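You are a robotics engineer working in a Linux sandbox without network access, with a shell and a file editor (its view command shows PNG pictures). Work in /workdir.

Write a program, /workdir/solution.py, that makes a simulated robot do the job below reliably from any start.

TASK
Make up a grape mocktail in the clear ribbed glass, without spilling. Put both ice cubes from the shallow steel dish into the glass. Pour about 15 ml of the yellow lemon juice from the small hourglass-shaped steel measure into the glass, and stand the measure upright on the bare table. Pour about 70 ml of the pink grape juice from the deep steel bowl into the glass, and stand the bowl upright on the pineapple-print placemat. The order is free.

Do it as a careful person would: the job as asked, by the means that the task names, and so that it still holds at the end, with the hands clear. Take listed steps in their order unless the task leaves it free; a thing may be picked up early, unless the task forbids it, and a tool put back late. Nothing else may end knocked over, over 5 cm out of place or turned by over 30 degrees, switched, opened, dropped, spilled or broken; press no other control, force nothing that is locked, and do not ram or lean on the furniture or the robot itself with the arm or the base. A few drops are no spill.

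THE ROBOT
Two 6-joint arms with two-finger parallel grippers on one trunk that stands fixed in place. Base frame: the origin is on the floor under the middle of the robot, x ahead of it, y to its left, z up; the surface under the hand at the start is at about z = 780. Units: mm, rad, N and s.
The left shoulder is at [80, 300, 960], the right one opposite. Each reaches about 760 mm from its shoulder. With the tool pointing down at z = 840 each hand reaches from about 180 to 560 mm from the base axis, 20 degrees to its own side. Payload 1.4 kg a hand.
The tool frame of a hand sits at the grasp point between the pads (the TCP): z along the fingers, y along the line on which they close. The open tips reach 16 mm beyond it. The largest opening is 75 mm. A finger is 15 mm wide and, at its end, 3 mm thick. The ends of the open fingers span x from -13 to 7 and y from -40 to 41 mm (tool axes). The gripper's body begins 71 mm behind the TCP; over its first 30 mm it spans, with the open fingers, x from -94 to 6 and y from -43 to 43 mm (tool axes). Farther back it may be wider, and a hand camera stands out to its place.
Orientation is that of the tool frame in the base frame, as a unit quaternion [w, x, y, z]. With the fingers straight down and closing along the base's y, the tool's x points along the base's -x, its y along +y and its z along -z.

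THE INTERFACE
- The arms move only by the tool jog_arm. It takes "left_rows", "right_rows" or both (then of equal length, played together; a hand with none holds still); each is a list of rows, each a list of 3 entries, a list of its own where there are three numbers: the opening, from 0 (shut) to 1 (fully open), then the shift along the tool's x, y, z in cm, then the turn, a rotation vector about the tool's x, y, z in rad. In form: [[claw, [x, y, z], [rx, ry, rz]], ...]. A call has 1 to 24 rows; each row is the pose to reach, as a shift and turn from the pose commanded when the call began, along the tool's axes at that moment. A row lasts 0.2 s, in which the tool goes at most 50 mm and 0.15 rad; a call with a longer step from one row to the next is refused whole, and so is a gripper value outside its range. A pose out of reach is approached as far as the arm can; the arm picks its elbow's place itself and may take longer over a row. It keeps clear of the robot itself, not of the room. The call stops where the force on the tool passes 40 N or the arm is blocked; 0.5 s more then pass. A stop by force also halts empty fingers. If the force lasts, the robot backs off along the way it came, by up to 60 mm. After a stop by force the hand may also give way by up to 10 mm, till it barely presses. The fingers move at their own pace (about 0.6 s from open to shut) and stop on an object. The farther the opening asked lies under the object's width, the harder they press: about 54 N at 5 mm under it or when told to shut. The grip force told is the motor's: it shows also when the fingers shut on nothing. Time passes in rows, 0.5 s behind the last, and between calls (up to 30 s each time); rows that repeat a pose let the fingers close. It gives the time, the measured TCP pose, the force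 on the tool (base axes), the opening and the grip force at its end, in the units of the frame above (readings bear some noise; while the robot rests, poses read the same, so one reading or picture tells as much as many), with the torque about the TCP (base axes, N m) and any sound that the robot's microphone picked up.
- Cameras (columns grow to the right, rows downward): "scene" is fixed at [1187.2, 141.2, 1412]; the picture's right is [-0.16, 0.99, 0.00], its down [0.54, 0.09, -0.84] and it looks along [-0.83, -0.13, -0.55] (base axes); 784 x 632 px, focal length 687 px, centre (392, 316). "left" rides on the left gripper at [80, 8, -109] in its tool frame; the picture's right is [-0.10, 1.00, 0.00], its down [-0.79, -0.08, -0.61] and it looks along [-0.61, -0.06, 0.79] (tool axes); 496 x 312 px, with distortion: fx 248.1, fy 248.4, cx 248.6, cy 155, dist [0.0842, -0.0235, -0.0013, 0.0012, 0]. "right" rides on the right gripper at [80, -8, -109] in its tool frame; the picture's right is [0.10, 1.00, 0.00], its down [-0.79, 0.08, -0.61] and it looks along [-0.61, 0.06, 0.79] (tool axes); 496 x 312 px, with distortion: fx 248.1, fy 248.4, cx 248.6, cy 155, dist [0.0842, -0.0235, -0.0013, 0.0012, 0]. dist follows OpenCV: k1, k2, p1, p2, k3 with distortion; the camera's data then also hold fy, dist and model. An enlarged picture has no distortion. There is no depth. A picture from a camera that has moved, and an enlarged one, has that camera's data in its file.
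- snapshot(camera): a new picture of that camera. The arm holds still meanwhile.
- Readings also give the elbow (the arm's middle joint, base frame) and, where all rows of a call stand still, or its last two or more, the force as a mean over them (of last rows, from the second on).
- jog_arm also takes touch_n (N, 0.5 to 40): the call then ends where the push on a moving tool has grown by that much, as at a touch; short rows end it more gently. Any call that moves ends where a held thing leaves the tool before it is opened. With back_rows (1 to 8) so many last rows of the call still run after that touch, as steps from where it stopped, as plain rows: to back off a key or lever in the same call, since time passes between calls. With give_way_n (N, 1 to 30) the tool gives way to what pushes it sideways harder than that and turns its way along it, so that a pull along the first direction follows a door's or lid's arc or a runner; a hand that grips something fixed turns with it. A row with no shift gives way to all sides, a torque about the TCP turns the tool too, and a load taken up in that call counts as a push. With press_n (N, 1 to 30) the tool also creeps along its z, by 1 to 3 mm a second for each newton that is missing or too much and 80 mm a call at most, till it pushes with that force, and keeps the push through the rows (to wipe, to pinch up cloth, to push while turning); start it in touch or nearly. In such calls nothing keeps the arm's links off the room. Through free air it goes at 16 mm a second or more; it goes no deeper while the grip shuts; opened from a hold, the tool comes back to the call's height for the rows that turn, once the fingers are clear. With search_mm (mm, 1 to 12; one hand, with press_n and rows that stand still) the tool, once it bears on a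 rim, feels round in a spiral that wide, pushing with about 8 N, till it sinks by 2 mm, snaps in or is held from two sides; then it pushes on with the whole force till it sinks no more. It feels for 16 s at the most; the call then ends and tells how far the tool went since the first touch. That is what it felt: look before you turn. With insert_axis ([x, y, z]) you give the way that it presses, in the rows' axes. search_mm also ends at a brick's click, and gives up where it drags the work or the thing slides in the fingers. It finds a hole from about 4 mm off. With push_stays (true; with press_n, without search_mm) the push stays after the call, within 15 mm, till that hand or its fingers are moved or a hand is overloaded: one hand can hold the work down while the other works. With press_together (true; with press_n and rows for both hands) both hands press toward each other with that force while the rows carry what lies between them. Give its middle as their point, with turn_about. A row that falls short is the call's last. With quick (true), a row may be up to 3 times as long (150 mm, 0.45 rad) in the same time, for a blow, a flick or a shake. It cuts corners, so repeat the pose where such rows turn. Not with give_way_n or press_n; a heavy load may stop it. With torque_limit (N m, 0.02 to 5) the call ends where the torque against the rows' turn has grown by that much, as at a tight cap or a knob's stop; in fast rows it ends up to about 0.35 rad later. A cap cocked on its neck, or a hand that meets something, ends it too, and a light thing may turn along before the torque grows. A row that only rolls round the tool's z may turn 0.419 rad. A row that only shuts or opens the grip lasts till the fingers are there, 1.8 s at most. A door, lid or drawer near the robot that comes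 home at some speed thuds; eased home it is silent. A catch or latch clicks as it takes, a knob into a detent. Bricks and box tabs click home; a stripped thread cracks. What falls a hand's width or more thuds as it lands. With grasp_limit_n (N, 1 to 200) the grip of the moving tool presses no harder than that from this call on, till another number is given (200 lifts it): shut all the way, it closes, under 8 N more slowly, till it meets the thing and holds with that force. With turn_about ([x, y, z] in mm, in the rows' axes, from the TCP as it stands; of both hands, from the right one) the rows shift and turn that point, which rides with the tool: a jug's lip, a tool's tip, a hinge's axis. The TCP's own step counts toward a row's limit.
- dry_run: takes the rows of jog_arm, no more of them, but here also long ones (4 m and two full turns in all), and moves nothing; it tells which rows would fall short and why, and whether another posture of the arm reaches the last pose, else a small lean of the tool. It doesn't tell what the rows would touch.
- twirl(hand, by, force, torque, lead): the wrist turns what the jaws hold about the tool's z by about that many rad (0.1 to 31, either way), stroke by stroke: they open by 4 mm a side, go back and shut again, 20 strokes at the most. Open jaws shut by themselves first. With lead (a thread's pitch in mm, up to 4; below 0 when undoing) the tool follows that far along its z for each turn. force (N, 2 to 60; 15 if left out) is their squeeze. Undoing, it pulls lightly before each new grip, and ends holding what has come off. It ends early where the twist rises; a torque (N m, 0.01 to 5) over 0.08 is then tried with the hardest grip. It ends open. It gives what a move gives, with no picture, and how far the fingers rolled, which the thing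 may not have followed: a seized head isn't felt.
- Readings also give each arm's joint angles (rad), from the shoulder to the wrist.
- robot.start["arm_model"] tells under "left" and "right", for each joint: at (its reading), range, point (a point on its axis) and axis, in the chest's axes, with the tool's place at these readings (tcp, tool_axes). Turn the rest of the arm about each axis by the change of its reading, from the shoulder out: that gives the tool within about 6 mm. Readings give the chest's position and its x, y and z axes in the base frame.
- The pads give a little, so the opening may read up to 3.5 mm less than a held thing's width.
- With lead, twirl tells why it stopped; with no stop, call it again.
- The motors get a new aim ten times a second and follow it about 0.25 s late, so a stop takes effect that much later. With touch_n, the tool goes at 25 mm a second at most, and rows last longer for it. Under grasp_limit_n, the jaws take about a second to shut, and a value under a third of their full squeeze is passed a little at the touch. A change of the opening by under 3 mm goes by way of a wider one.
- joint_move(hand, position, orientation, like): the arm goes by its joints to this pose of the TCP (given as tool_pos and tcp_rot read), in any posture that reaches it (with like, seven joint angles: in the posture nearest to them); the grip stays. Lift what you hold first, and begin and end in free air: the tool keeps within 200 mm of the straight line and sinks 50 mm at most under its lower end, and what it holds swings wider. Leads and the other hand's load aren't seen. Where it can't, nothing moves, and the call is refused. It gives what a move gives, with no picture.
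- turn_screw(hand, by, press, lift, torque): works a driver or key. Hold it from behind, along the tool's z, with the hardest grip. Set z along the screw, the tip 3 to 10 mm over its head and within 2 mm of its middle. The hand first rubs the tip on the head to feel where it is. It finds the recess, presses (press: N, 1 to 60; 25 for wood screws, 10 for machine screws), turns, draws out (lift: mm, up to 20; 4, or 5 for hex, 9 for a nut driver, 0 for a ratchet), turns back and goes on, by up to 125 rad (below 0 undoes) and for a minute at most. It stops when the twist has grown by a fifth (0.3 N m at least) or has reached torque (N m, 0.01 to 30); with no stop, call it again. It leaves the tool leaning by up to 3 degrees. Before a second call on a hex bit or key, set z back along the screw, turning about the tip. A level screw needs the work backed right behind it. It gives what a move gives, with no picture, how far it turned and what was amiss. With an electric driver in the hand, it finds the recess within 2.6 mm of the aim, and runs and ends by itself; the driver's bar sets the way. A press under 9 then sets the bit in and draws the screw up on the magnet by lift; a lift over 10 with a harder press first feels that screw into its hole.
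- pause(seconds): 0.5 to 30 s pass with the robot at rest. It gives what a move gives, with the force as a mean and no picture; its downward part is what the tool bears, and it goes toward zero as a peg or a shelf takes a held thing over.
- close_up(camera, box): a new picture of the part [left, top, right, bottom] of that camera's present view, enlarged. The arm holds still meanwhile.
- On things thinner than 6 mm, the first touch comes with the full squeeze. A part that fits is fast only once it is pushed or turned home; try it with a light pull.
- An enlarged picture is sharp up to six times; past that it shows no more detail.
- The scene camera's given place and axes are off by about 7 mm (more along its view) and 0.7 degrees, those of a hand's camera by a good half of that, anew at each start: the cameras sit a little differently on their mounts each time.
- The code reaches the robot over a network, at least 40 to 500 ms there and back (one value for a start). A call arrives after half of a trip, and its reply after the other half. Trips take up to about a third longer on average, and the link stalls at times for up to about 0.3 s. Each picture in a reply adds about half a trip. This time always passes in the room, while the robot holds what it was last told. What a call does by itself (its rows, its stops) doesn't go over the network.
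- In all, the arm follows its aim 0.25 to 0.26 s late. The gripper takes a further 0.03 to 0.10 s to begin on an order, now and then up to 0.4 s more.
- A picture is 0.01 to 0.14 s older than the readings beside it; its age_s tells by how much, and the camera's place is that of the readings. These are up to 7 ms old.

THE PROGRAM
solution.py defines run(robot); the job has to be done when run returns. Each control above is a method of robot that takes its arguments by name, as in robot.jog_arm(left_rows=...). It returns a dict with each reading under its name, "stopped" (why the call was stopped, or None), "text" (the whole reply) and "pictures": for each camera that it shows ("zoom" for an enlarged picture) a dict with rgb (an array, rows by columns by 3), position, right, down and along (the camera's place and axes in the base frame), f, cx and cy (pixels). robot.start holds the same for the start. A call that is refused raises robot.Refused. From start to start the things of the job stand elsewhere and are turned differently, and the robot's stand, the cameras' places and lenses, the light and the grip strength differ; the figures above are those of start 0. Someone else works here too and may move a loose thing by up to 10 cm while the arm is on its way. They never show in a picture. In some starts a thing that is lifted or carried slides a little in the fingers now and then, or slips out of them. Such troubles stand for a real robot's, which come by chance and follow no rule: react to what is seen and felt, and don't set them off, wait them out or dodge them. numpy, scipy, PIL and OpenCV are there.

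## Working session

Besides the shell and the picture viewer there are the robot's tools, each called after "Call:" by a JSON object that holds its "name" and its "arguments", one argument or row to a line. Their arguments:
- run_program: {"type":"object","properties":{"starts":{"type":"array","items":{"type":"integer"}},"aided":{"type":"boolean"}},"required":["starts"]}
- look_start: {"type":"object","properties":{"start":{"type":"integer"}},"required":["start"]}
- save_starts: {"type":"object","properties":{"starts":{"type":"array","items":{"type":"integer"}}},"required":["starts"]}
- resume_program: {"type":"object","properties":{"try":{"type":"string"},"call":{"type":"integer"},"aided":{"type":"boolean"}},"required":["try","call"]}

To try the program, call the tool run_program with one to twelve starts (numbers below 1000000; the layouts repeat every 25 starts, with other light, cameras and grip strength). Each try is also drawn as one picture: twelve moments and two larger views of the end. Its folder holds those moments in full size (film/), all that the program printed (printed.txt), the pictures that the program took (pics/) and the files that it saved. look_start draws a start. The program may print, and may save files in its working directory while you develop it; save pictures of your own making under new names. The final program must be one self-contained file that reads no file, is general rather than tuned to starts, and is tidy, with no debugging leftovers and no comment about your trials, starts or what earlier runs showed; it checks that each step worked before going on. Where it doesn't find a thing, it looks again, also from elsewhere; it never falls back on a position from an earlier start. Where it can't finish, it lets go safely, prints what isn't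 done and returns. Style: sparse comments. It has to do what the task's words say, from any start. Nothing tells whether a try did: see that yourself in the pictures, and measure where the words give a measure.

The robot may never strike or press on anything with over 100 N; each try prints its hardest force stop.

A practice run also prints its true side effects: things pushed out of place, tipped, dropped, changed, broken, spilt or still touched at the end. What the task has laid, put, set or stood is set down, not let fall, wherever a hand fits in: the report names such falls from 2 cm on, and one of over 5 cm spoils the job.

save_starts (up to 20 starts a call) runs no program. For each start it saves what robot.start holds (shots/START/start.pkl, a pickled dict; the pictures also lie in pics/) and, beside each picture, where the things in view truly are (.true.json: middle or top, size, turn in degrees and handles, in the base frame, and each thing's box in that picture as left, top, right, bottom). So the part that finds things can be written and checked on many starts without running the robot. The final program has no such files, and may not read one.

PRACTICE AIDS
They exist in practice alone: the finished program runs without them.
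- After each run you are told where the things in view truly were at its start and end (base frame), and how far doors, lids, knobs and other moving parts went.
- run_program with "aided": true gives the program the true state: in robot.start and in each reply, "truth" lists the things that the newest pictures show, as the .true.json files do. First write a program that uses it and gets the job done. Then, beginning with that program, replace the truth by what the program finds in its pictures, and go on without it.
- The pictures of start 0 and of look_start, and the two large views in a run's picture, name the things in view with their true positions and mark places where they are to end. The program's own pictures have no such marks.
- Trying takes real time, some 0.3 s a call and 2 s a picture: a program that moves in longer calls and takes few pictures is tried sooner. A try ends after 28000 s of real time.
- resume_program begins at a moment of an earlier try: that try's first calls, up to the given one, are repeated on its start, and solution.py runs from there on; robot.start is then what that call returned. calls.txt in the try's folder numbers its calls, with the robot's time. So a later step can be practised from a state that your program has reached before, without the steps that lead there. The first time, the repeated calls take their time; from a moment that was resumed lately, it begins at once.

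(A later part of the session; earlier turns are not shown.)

View /workdir/view/amounts040.png

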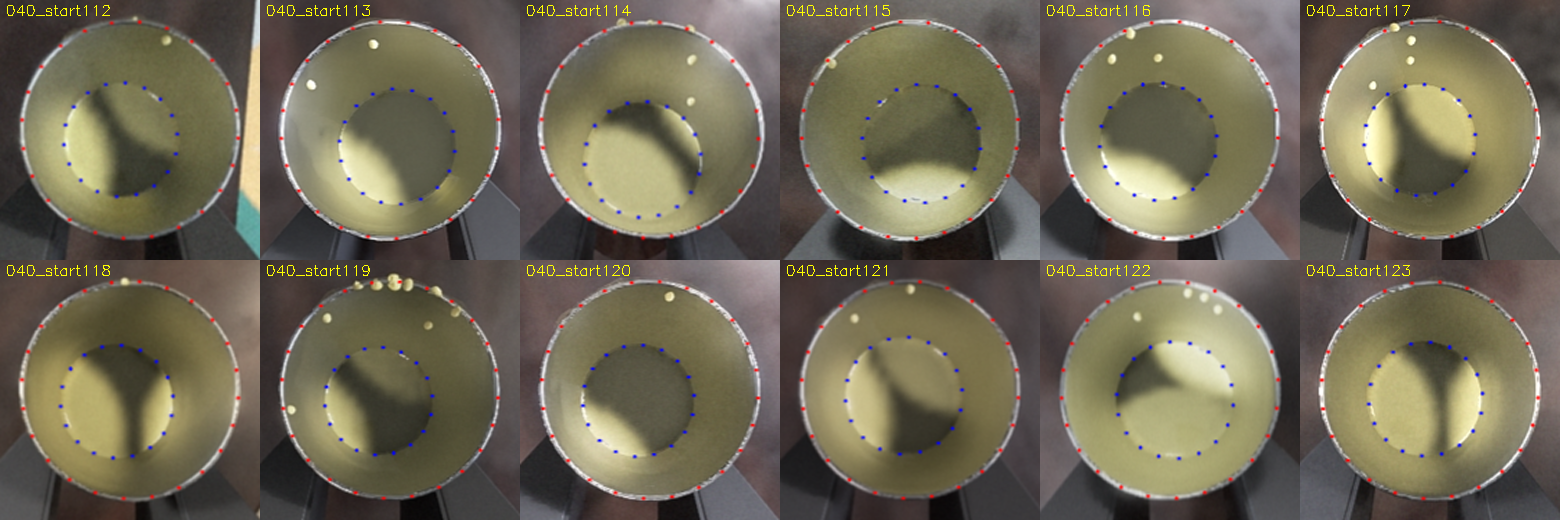

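View /workdir/view/glass040.png

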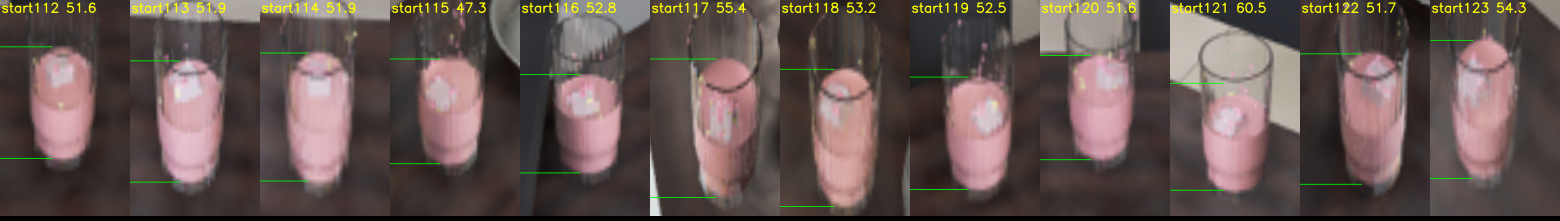

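View /workdir/view/cubes040.png

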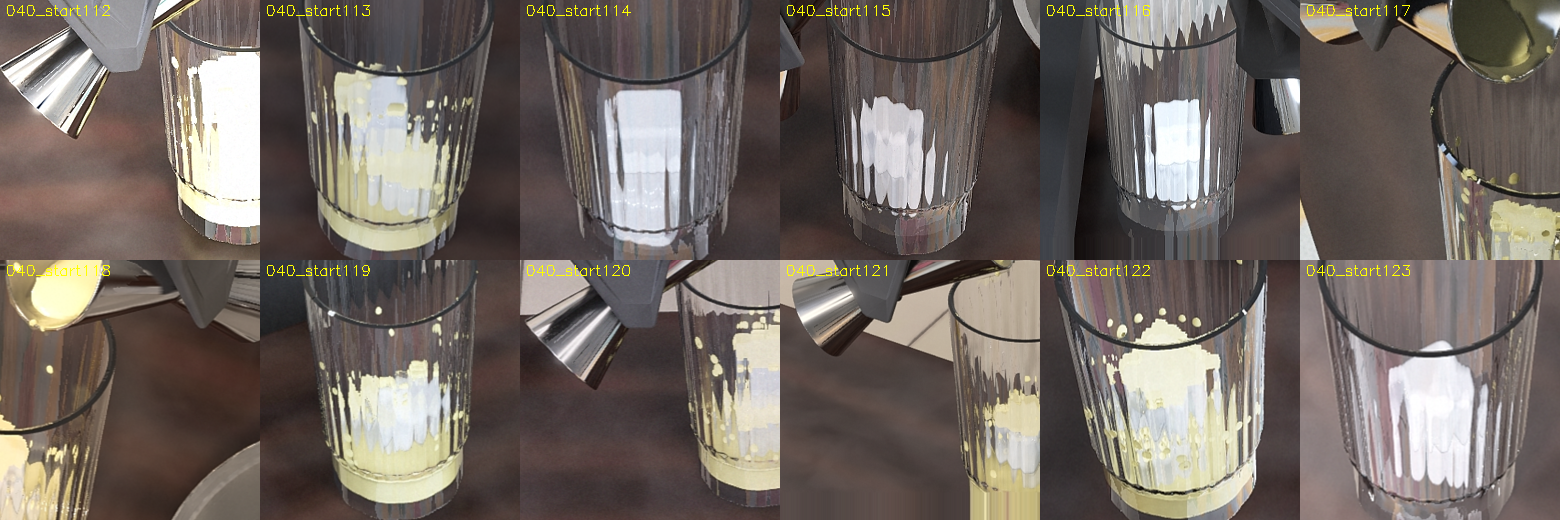

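View /workdir/view/endsb040.png

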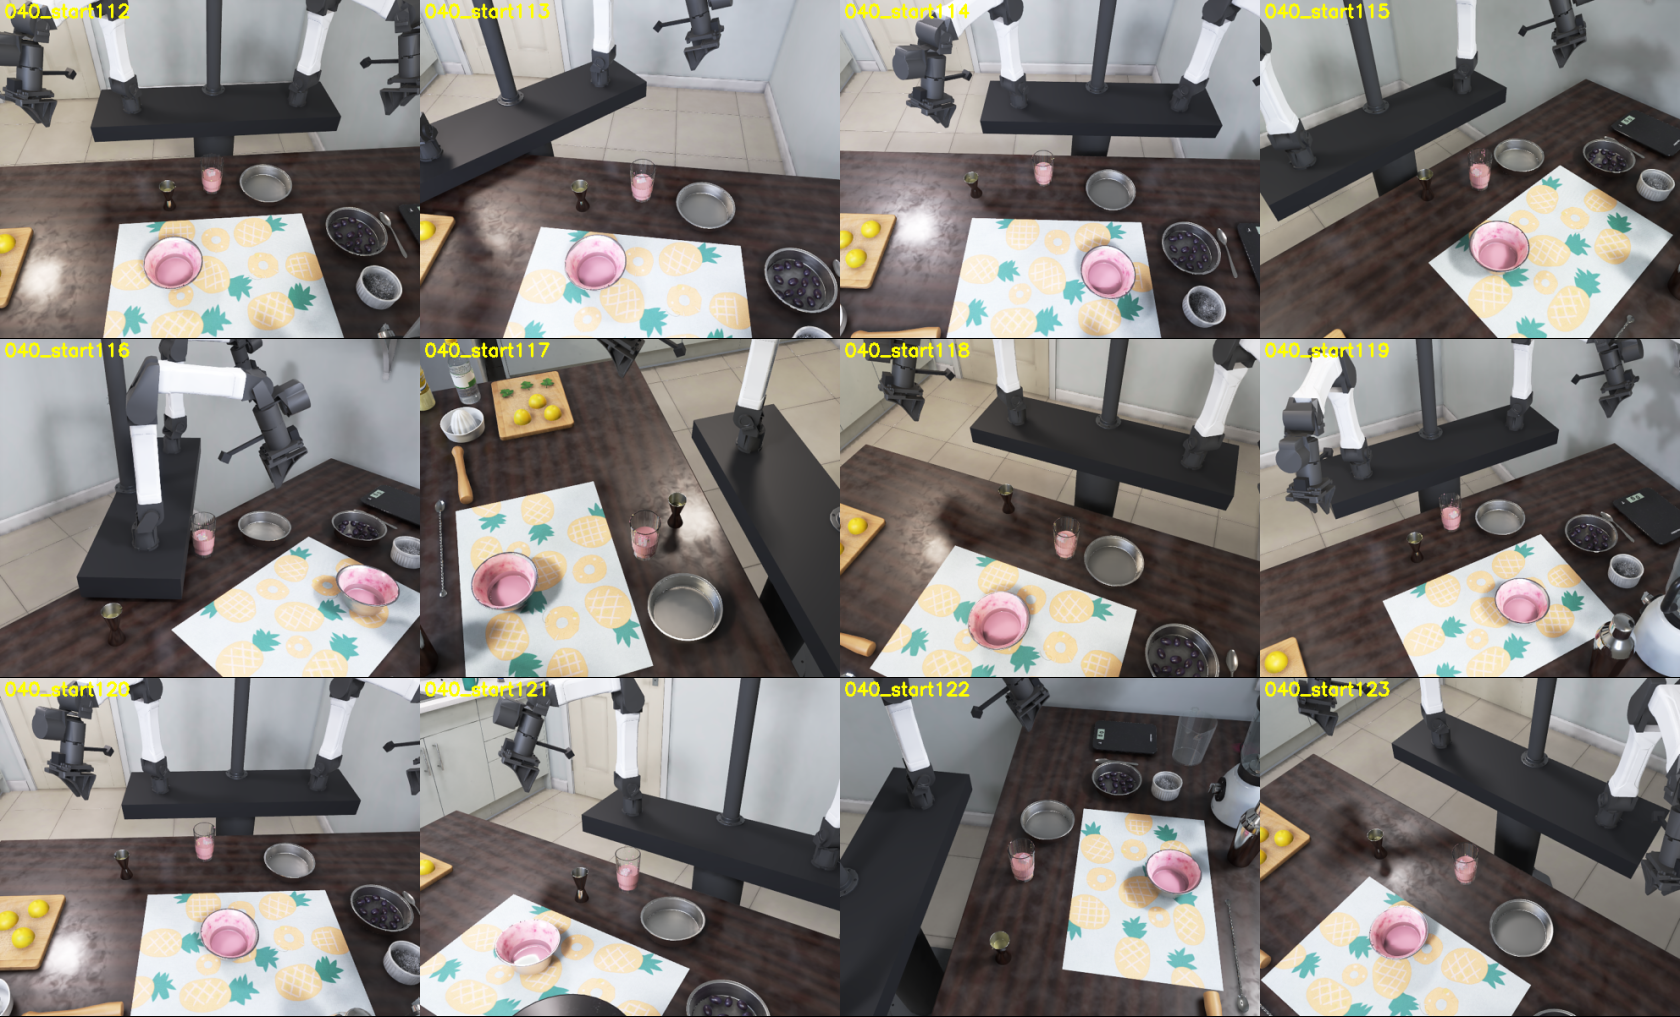

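View /workdir/view/ends040.png

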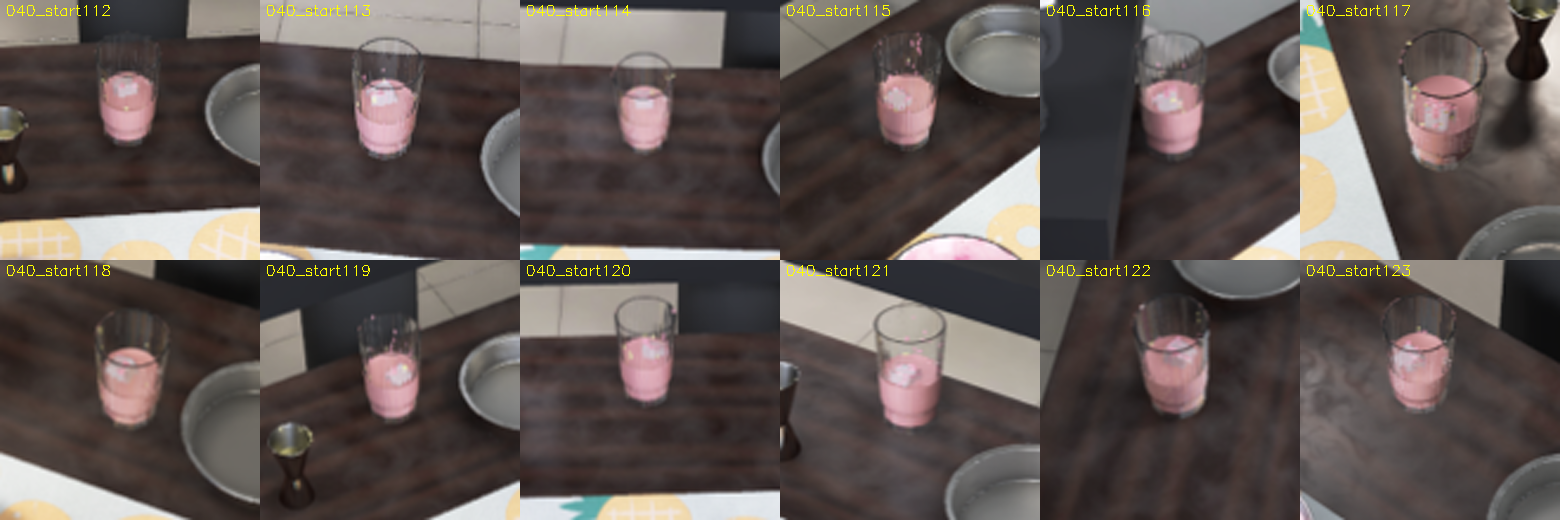

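```bash
cd /workdir; wc -l src/*.py; sed -n 1,520p solution.py
```

```text
  109 src/00_base.py
  118 src/05_things.py
  136 src/10_kin.py
  246 src/20_view.py
  197 src/30_find.py
  221 src/40_plan.py
  114 src/50_arm.py
  201 src/60_body.py
  165 src/70_scout.py
  372 src/80_job.py
 1879 total
"""Grape mocktail: two ice cubes, then lemon juice, then grape juice go into the ribbed glass.

Lengths are in mm, angles in rad, volumes in ml. A pose is a 4x4 matrix in the table's frame,
which is the base frame as corrected by sighting the placemat with all three cameras.
"""
from contextlib import suppress
from functools import partial

import cv2
import numpy as np
from scipy.ndimage import maximum_filter
from scipy.optimize import least_squares
from scipy.spatial.transform import Rotation

DEG = np.pi / 180
X, Y, UP = np.eye(3)
TABLE = 780.0
MAT_TOP = TABLE + 1
AHEAD = np.array([600.0, 0.0, MAT_TOP])
MAT_HALF = np.array([180.0, 260.0])
CUBE, CUBE_HEIGHT, DISH_FLOOR = 24.0, 21.0, TABLE + 2


class Trouble(Exception):
    """A step cannot go on as planned."""


class Moved(Trouble):
    """Something is no longer where it was seen."""


# Geometry

def norm(v):
    return np.linalg.norm(v, axis=-1)


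def unit(v):
    return v / norm(v)[..., None]


def heading(angle):
    return np.stack([np.cos(angle), np.sin(angle), np.zeros_like(angle)], -1)


def bearing(v):
    return np.arctan2(v[..., 1], v[..., 0])


def wrap(angle, period=2 * np.pi):
    return (angle + period / 2) % period - period / 2


def around(n):
    return np.arange(n) * 2 * np.pi / n


def combinations(*axes):
    return [a.ravel() for a in np.meshgrid(*axes, indexing='ij')]


def joined(*groups):
    return [np.concatenate(arrays) for arrays in zip(*groups)]


def shift(v):
    v = np.asarray(v, float)
    T = np.tile(np.eye(4), v.shape[:-1] + (1, 1))
    T[..., :3, 3] = v
    return T


def turn(axis, angle=1.0):
    v = np.asarray(axis, float) * np.asarray(angle, float)[..., None]
    T = np.tile(np.eye(4), v.shape[:-1] + (1, 1))
    T[..., :3, :3] = Rotation.from_rotvec(v.reshape(-1, 3)).as_matrix().reshape(v.shape + (3,))
    return T


def turn_of(T):
    return Rotation.from_matrix(T[..., :3, :3].reshape(-1, 3, 3)).as_rotvec().reshape(T.shape[:-2] + (3,))


def origin(T):
    return T[..., :3, 3]


def inverse(T):
    return np.linalg.inv(T)


def place(T, points):
    return np.asarray(points, float) @ np.swapaxes(T[..., :3, :3], -1, -2) + (
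        T[..., None, :3, 3] if np.ndim(points) > 1 else origin(T))


def level_turn(T):
    """The turn about the vertical that leaves only the lean of a pose."""
    return np.arctan2(T[1, 0] - T[0, 1], T[0, 0] + T[1, 1])


def lean(T):
    return np.arccos(np.clip(T[..., 2, 2], -1, 1))


def between(a, b, n):
    return a + np.linspace(0, 1, n).reshape((n,) + (1,) * np.ndim(a)) * (b - a)


# The vessels

class Vessel:
    """A round vessel. Its frame sits in the middle of its rim; outline lists (depth under the rim, radius)."""

    wall, stands_on, flanks = np.inf, TABLE, 0.0

    def __init__(self):
        self.depths, self.radii = np.array(self.outline, float).T
        self.radius, self.height = self.radii[0], self.depths[-1]
        self.top = self.stands_on + self.height
        self.at = None

    def girth(self, depth):
        return np.interp(depth, self.depths, self.radii)

    def ring(self, n=72):
        return heading(around(n)) * (self.radius - self.bead) - self.bead * UP

    def rim(self, eye):
        """The rim's edges as seen by an eye in the vessel's frame: points, their directions and their weights."""
        ring = self.ring()
        along = np.cross(UP, unit(ring))
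        bead = self.bead * unit(np.cross(along, eye - ring)) * np.sign(eye[2])
        shown = (((eye - ring) * ring).sum(1) > 0) | (unit(eye)[2] > .1)
        return joined((ring + bead, along, .7 * shown), (ring - bead, along, .3 * shown))

    def contour(self, eye):
        """Like rim, with the flanks and the foot as well."""
        depth, side = combinations(np.linspace(.12, .96, 30) * self.height, [-1, 1])
        girth, slope = self.girth(depth), self.girth(depth + .5) - self.girth(depth - .5)
        cosine = (girth - slope * (eye[2] + depth)) / norm(eye[:2])
        out, foot = heading(bearing(eye) + side * np.arccos(cosine.clip(-1, 1))), heading(around(40))
        points, ways, shown = joined(
            (out * girth[:, None] - np.outer(depth, UP), out * slope[:, None] - UP, abs(cosine) < .8),
            (foot * self.radii[-1] - self.height * UP, np.cross(UP, foot), foot @ eye > 0))
        for gone in np.arange(3, 120, 3):
            p = points + gone * unit(eye - points)
            shown &= norm(p[:, :2]) >= np.interp(-p[:, 2], self.depths, self.radii + gone / 16 - 1, 0, 0)
        return joined(self.rim(eye), (points, ways, self.flanks * shown))

    def shore(self, depth, eye):
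        """Like rim, for the edge of a juice that stands at a depth under the rim."""
        out = heading(around(90))
        points = out * (self.girth(depth) - .8) - depth * UP
        in_mouth = points + (eye - points) * depth / (eye[2] + depth)
        return points, np.cross(UP, out), norm(in_mouth) < .9 * self.radius

    def skin(self):
        depth, angle = combinations(np.linspace(0, self.height, 6), around(20))
        return heading(angle) * self.girth(depth)[:, None] - depth[:, None] * UP

    def distance(self, points):
        d = points - self.at
        aside = norm(d[..., :2]) - self.girth(-d[..., 2])
        aside = np.maximum(aside, -aside - self.wall)
        return np.where((aside > 0) & (d[..., 2] > 0), np.hypot(aside, d[..., 2]), np.maximum(aside, d[..., 2]))


def slanted(slant):
    """Fingers down; a positive slant lowers the camera's side."""
    return turn(Y, np.pi - np.asarray(slant))


class Glass(Vessel):
    name, outline, bead, wall = 'glass', [(0, 34), (115, 29)], .9, 2.5

    def lower_half(self):
        return np.vstack([level_grid(self.at - depth * UP, 18, 6).reshape(-1, 3) for depth in range(55, 100, 5)])


class Dish(Vessel):
    name, outline, bead, wall = 'ice dish', [(0, 78), (36, 71)], 1.3, 5.5


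class Measure(Vessel):
    """Keeps 10 of its 25 ml at its last tilt. It has to be tipped briskly, or the juice creeps down its side."""

    name, outline, bead, flanks = 'measure', [(0, 21.5), (53, 8.6), (88, 19)], .4, 1.0
    opening, widths, hover = 64, (13, 31), 85
    mass, juice, keeps, levels = .045, 25, 10, [(6, 19), (22, 33)]
    ready, last, slack, pace = 18 * DEG, 56.5 * DEG, 4.5 * DEG, (300, 1.3, 0)
    spins, insets = around(24), (np.array([0, 18, 40]) * DEG, [-8, 19, 32])

    def grips(self):
        """At the waist: the tool in the vessel's frame, the way out of that grip, and how awkward it is."""
        for slant in (-40, -33, -46):
            grip = shift(-(self.depths[1] - 1) * UP) @ slanted(slant * DEG) @ shift([1, 0, -3])
            yield grip, UP, abs(slant + 40) / 40

    def room_to_spare(self, on_mat):
        """How far a place lies inside the bare strip of table between the robot and the placemat."""
        return ([95, 400] - abs(on_mat[..., :2] + [MAT_HALF[0] + 115, 0])).min(-1)


class Bowl(Vessel):
    """Keeps 20 of its 90 ml at its last tilt."""

    name, outline, bead = 'bowl', [(0, 70), (3, 70), (10, 60.5), (20, 55.3), (35, 50.4), (62, 44.5)], 1.3
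    stands_on = MAT_TOP
    opening, widths, hover = 30, (1.5, 13), 60
    mass, juice, keeps, levels = .16, 90, 20, [(46.5, 50.5), (53.5, 61)]
    ready, last, slack, pace = 30 * DEG, 56 * DEG, 2 * DEG, (100, .21, 1)
    spins, insets = np.arange(75, 286, 15) * DEG, (np.array([0, 30]) * DEG, [8, 25])

    def grips(self):
        """On the wall, where the outer finger bridges from the rim's bead to the side."""
        for slant, depth in ((25, 22), (35, 22), (45, 22), (50, 19), (57, 17), (63, 15), (68, 14)):
            bridge = depth + min(7 / np.sin(slant * DEG), 13 / np.cos(slant * DEG))
            wall = shift([self.radius - 3, 0, -self.bead]) @ turn(Y, 19 * DEG + np.arctan(7.4 / bridge))
            for quarter in (-np.pi / 2, np.pi / 2):
                grip = wall @ shift(-depth * UP) @ turn(UP, quarter) @ slanted(slant * DEG)
                yield grip, wall[:3, 2], slant / 400 + (22 - depth) / 30

    def room_to_spare(self, on_mat):
        return (MAT_HALF - 50 - abs(on_mat[..., :2])).min(-1)


# The arms. Joints: yaw, shoulder, elbow, wrist pitch, wrist swing, roll.

SIDES = {'left': 1.0, 'right': -1.0}
UPPER, FORE, BEND, LINK, HAND, CRANK = 264.0, 252.3, 0.2403, 74.0, 166.4, 44.0
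LOW = np.array([-2.58, -1.535, 0.42, -1.535, -1.50, -2.059])
HIGH = np.array([2.58, 2.059, 3.054, 1.535, 1.50, 2.059])
STEADY_ELBOW = .85
APPROACH = [0, 4, 5]
LINK_MASS = np.array([1.2, 0.85, 0.45, 0.35, 0.6])
STIFFNESS = np.array([80, 80, 80, 10, 10, 10])
WOBBLE = np.array([.06, .015, .03, .04, .04, .02]) * DEG


def root(side):
    return np.array([60.0, 300.0 * SIDES[side], 960.0])


def chain(side, q):
    """Tool pose, and a point on each joint's axis with that axis, of an ideal arm."""
    out = heading(q[..., 0])
    across = np.cross(UP, out)

    def way(a):
        return np.sin(a)[..., None] * out + np.cos(a)[..., None] * UP

    pitch = q[..., 1] + q[..., 2] + q[..., 3]
    shoulder = root(side) + 20 * out
    elbow = shoulder + UPPER * way(q[..., 1])
    wrist = elbow + FORE * way(q[..., 1] + q[..., 2] - BEND)
    knuckle = wrist + LINK * way(pitch)
    T = (shift(knuckle) @ turn(UP, q[..., 0]) @ turn(Y, pitch) @ turn(X, q[..., 4]) @ turn(UP, q[..., 5])
         @ shift([CRANK, 0, HAND]))
    points = np.stack([shoulder - 20 * out, shoulder, elbow, wrist, knuckle, knuckle], -2)
    axes = np.stack([UP + 0 * out, across, across, across, way(pitch + np.pi / 2), T[..., :3, 2]], -2)
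    return T, points, axes


def solve(side, T):
    """Joints of an ideal arm for tool poses; NaN where out of reach."""
    k = place(T, [-CRANK, 0, -HAND]) - root(side)
    yaw = bearing(k)
    M = turn(UP, -yaw) @ T
    pitch = np.arctan2(M[..., 0, 2], M[..., 2, 2]) % (2 * np.pi)
    r = norm(k[..., :2]) - 20 - LINK * np.sin(pitch)
    z = k[..., 2] - LINK * np.cos(pitch)
    c = (r * r + z * z - UPPER ** 2 - FORE ** 2) / (2 * UPPER * FORE)
    bend = np.arccos(np.where(abs(c) <= 1, c, np.nan))
    lift = np.arctan2(r, z) - np.arctan2(FORE * np.sin(bend), UPPER + FORE * c)
    return np.stack([yaw, lift, bend + BEND, pitch - lift - bend - BEND,
                     -np.arcsin(np.clip(M[..., 1, 2], -1, 1)), np.arctan2(M[..., 1, 0], M[..., 1, 1])], -1)


def leeway(q):
    return np.nan_to_num(np.minimum(q - LOW, HIGH - q).min(-1), nan=-9.0)


def weight_torque(points, axes, where, mass):
    return (np.cross(where[..., None, :] - points, -0.00981 * mass * UP) * axes).sum(-1)


def own_torque(side, q):
    T, P, axes = chain(side, q)
    middles = [(P[..., i, :] + P[..., i + 1, :]) / 2 for i in (1, 2, 3, 4)] + [P[..., 4, :] + 60 * T[..., :3, 2]]
    return sum(weight_torque(P, axes, c, m) * (np.arange(6) <= i + 1)
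               for i, (c, m) in enumerate(zip(middles, LINK_MASS)))


def flex(weight, rub=0.0):
    """How far the joints give and shift in their gears under the torques of weight and friction (N m)."""
    return .06 * (weight + rub) / STIFFNESS + .184 * DEG * np.tanh((weight + .24 * rub) / .086)


def small_move(v):
    return shift(v[..., :3]) @ turn(v[..., 3:])


class Rig:
    """How the real arms and cameras differ from their readings, and where the placemat lies."""

    ARM = {'foot': [4.5, 3.5, 3.5, .12 * DEG, .4 * DEG, .1 * DEG],
           'zero': np.array([.8, .7, .6, 2.3, 1.8, 2.2]) * DEG,
           'mount': [3.5, 3, 5.5, .3 * DEG, .3 * DEG, .3 * DEG]}
    SHARED = {'scene': [6, 6, 10, .5 * DEG, .5 * DEG, .5 * DEG],
              'mat': [50, 50, 0, 0, 0, 5 * DEG],
              'trunk': [.5 * DEG, 1.5 * DEG, .6 * DEG]}

    def __init__(self):
        spreads = dict(self.SHARED, **{s + k: v for s in SIDES for k, v in self.ARM.items()})
        ends = np.cumsum([len(v) for v in spreads.values()])
        self.part = {k: slice(e - len(v), e) for (k, v), e in zip(spreads.items(), ends)}
        self.spread = np.concatenate(list(spreads.values()))
        self.x = np.zeros(len(self.spread))
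        self.mat_guess = np.eye(4)

    def __getitem__(self, name):
        return self.x[self.part[name]] * self.spread[self.part[name]]

    def mat(self):
        return self.mat_guess @ small_move(self['mat'])

    def stand(self, side):
        foot = root(side) - 110 * UP
        middle = foot * [1, 0, 1]
        return (shift(middle) @ turn(self['trunk']) @ shift(foot - middle) @ small_move(self[side + 'foot'])
                @ shift(-foot))

    def error(self, side, q):
        return self[side + 'zero'] + flex(own_torque(side, np.nan_to_num(q)))

    def tool(self, side, q):
        return self.stand(side) @ chain(side, q + self.error(side, q))[0]

    def joints(self, side, T):
        q = solve(side, inverse(self.stand(side)) @ T)
        return q - self.error(side, q - self.error(side, q))

    def adjust(self, sights, rounds=3):
        """Robust Gauss-Newton on the sights' misses (in standard deviations); gives the strain that remains."""
        def misses():
            return np.concatenate([sight() for sight in sights])

        for _ in range(rounds):
            r, columns = misses(), []
            for i in range(len(self.x)):
                self.x[i] += 1e-3
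                columns.append((misses() - r) * 1e3 if self.spread[i] else 0 * r)
                self.x[i] -= 1e-3
            J = np.array(columns)
            weighted = J / np.maximum(abs(r) / max(.7, np.percentile(abs(r), 93)), 1) ** 2
            self.x -= np.linalg.solve(weighted @ J.T + np.eye(len(self.x)), weighted @ r + self.x)
        return norm(np.r_[misses(), self.x])

    def explains(self, sights):
        return norm(self.x) < 11 and all(np.mean(sight() ** 2) < 1 for sight in sights)


# Pictures

FAR = 1e4


class View:
    """A picture, placed in the table's frame by the rig."""

    def __init__(self, picture, rig, camera, reading=None, q=None):
        self.rig, self.camera, self.q = rig, camera, q
        self.rgb = np.asarray(picture['rgb'], np.float32)
        self.size = np.array(self.rgb.shape[1::-1])
        self.focal = np.array([picture['f'], picture.get('fy', picture['f'])])
        self.centre = np.array([picture['cx'], picture['cy']]) - .5
        self.dist = np.asarray(picture.get('dist', np.zeros(5)), float)
        self.read = shift(picture['position'])
        u, _, v = np.linalg.svd(np.column_stack([picture[k] for k in ('right', 'down', 'along')]))
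        self.read[:3, :3] = u @ v
        self.free = np.full(self.size[::-1], FAR, np.float32)
        self.edge_maps = {}
        if q is not None:
            self.read = inverse(chain(camera, reading)[0]) @ self.read

    def pose(self, wobble=0.0):
        if self.q is None:
            return self.read @ small_move(self.rig['scene'])
        return self.rig.tool(self.camera, self.q + wobble) @ self.read @ small_move(self.rig[self.camera + 'mount'])

    def project(self, points, pose=None):
        p = place(inverse(self.pose() if pose is None else pose), points)
        x, y = np.moveaxis(p[..., :2] / np.maximum(p[..., 2:], 1e-3), -1, 0).clip(-9, 9)
        k1, k2, p1, p2 = self.dist[:4]
        r = np.minimum(x * x + y * y, 2)
        grow = 1 + k1 * r + k2 * r * r
        return self.centre + self.focal * np.stack([x * grow + 2 * p1 * x * y + p2 * (r + 2 * x * x),
                                                    y * grow + 2 * p2 * x * y + p1 * (r + 2 * y * y)], -1)

    def rays(self, pixels):
        flat = ((np.asarray(pixels, float) - self.centre) / self.focal).reshape(-1, 1, 2)
        xy = cv2.undistortPoints(flat, np.eye(3), self.dist).reshape(np.shape(pixels))
        return np.concatenate([xy, np.ones_like(xy[..., :1])], -1)

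    def on_level(self, rays, z):
        T = self.pose()
        d = rays @ T[:3, :3].T
        return origin(T) + d * ((z - T[2, 3]) / np.minimum(d[..., 2:], -1e-3))

    def cover(self, bodies):
        """Notes how far each pixel sees before it meets one of some convex bodies, each given as points."""
        pose = self.pose()
        ahead = (points[(points - origin(pose)) @ pose[:3, 2] > 15] for points in bodies)
        self.free[:] = FAR
        for distance, points in sorted(((norm(p.mean(0) - origin(pose)), p) for p in ahead if len(p) > 2),
                                       key=lambda body: -body[0]):
            cv2.fillConvexPoly(self.free, cv2.convexHull(np.int32(self.project(points, pose))), distance)
        self.free = cv2.erode(self.free, np.ones((5, 5), np.uint8))
        return self

    def shows(self, pixels, border=2, distance=FAR):
        at = np.int32(np.clip(pixels, 0, self.size - 1))
        inside = ((pixels > border) & (pixels < self.size - 1 - border)).all(-1)
        return inside & (self.free[at[..., 1], at[..., 0]] >= distance)

    def sees(self, points):
        return self.shows(self.project(points), distance=norm(points - origin(self.pose())) + 5)

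    def frame(self, points, most=4.5):
        """A box for an enlarged picture of the points."""
        pixels = self.project(points).clip(0, self.size)
        low, high = pixels.min(0), pixels.max(0)
        extent = self.size * np.clip(((high - low) / self.size).max(), 1 / most, 1)
        corner = np.clip((low + high - extent) / 2, 0, self.size - extent)
        return [int(v) for v in (*corner, *(corner + extent))]

    def colours(self, pixels):
        return sample(self.rgb, pixels)

    def resolves(self, points):
        """Whether level ground at the points is near enough, and seen steeply enough, to show outlines."""
        rays = origin(self.pose()) - points
        return self.focal[0] * rays[..., 2] > .23 * norm(rays) ** 2

    def edges(self, width):
        """Edge strength against the local contrast, as a vector at twice the edge's angle, smeared to a width."""
        level = max(round(2 * np.log2(width)), -1)
        if not self.edge_maps:
            gy, gx = np.gradient(np.sqrt(blur(self.rgb, .8) + 10), axis=(0, 1))
            xx, yy, xy = (gx * gx).sum(-1), (gy * gy).sum(-1), (gx * gy).sum(-1)
            usual = .5 * (xx + yy) + blur(xx + yy, 3) + 4 * np.median(xx + yy) + 1e-3
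            self.edge_maps[-1] = np.float32(np.dstack([xx - yy, 2 * xy]) / usual[..., None])
        if level not in self.edge_maps:
            self.edge_maps[level] = blur(self.edge_maps[-1], 2 ** (level / 2)) * (1 + 2 ** level) ** .4
        return self.edge_maps[level]

    def flatten(self, grid):
        pixels = self.project(grid)
        return self.colours(pixels), self.shows(pixels)


def sample(image, pixels):
    rows = np.float32(pixels).reshape(-1, *np.shape(pixels)[-2:])
    values = [cv2.remap(image, part, None, cv2.INTER_LINEAR, borderMode=cv2.BORDER_REPLICATE)
              for part in np.array_split(rows, len(rows) // 30000 + 1)]
    return np.concatenate(values).reshape(np.shape(pixels)[:-1] + image.shape[2:])


def level_grid(middle, half, step):
    nx, ny = (np.ones(2) * half / step).astype(int)
    x, y = np.meshgrid(np.arange(-nx, nx + 1) * step, np.arange(-ny, ny + 1) * step)
    return np.dstack([x, y, 0 * x]) + middle


def blur(image, sigma):
    return cv2.GaussianBlur(np.float32(image), (0, 0), sigma)


def mat_signs(view, step):
    """Two maps of the table; summed over an area they give its length of bright border and its teal leaves."""
    image, seen = view.flatten(level_grid(AHEAD, 1000, step))
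    r, g, b = np.moveaxis(image / np.percentile(image[seen] + 1, 97, axis=0), -1, 0)
    teal, dark = seen & (g > 1.14 * r + .05) & (g > .9 * b) & (b > r + .04), seen & (g < .42)
    rise = np.gradient(blur(g, 1.2) - blur(g, 5)) / blur(g + .08, 3)
    rise *= (blur(seen, 1.2) > .95) / np.hypot(np.hypot(*rise), .02)
    border = -np.gradient(rise[0], axis=0) - np.gradient(rise[1], axis=1)
    return np.dstack([border - .02 * dark, teal]) * (teal.sum() > 40)


def find_mat(views, step=5.0):
    """Pose of the bright rectangle with teal leaves; its x points away from the robot."""
    signs = np.float32(sum(mat_signs(view, step) for view in views))
    centre, best = (len(signs) - 1) / 2, (0, None)
    for yaw in np.arange(-90, 90, 1.5):
        turned = cv2.warpAffine(signs, cv2.getRotationMatrix2D((centre, centre), yaw, 1), signs.shape[:2])
        score = cv2.blur(turned, [int(v) + 1 for v in 2 * MAT_HALF / step], borderType=cv2.BORDER_CONSTANT).prod(-1)
        row, col = np.unravel_index(score.argmax(), score.shape)
        if score[row, col] > best[0]:
            best = score[row, col], shift(AHEAD) @ turn(UP, yaw * DEG) @ shift(
                [(col - centre) * step, (row - centre) * step, 0])
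    T = best[1]
    return T if T is None or T[:2, 0] @ T[:2, 3] > 0 else T @ turn(UP, np.pi)


def sight_mat_edges(view, reach):
    """Misses of the placemat's edges as seen, as a function of the rig."""
    rig, rays, normals = view.rig, [], []
    for normal in (X, Y, -X, -Y):
        along = np.cross(UP, normal)
        line = normal * (abs(normal[:2]) @ MAT_HALF) + between(-along, along, 30) * (abs(along[:2]) @ MAT_HALF - 12)
        pixels = view.project(place(rig.mat(), line[:, None] + between(-normal, normal, 61) * reach))
        green = view.colours(pixels)[..., 1]
        inside, outside = green[:, :8].mean(1), green[:, -8:].mean(1)
        level = (green - outside[:, None]) / np.maximum(inside - outside, 1)[:, None]
        for i in np.flatnonzero(view.shows(pixels).all(1) & (inside > outside + 60)):
            k = max(np.argmax(level[i] < .62), 1)
            rays.append(view.rays(pixels[i, k - 1:k + 1].mean(0)))
            normals.append(normal[:2])
    rays, normals = np.reshape(rays, (-1, 3)), np.reshape(normals, (-1, 2))
```

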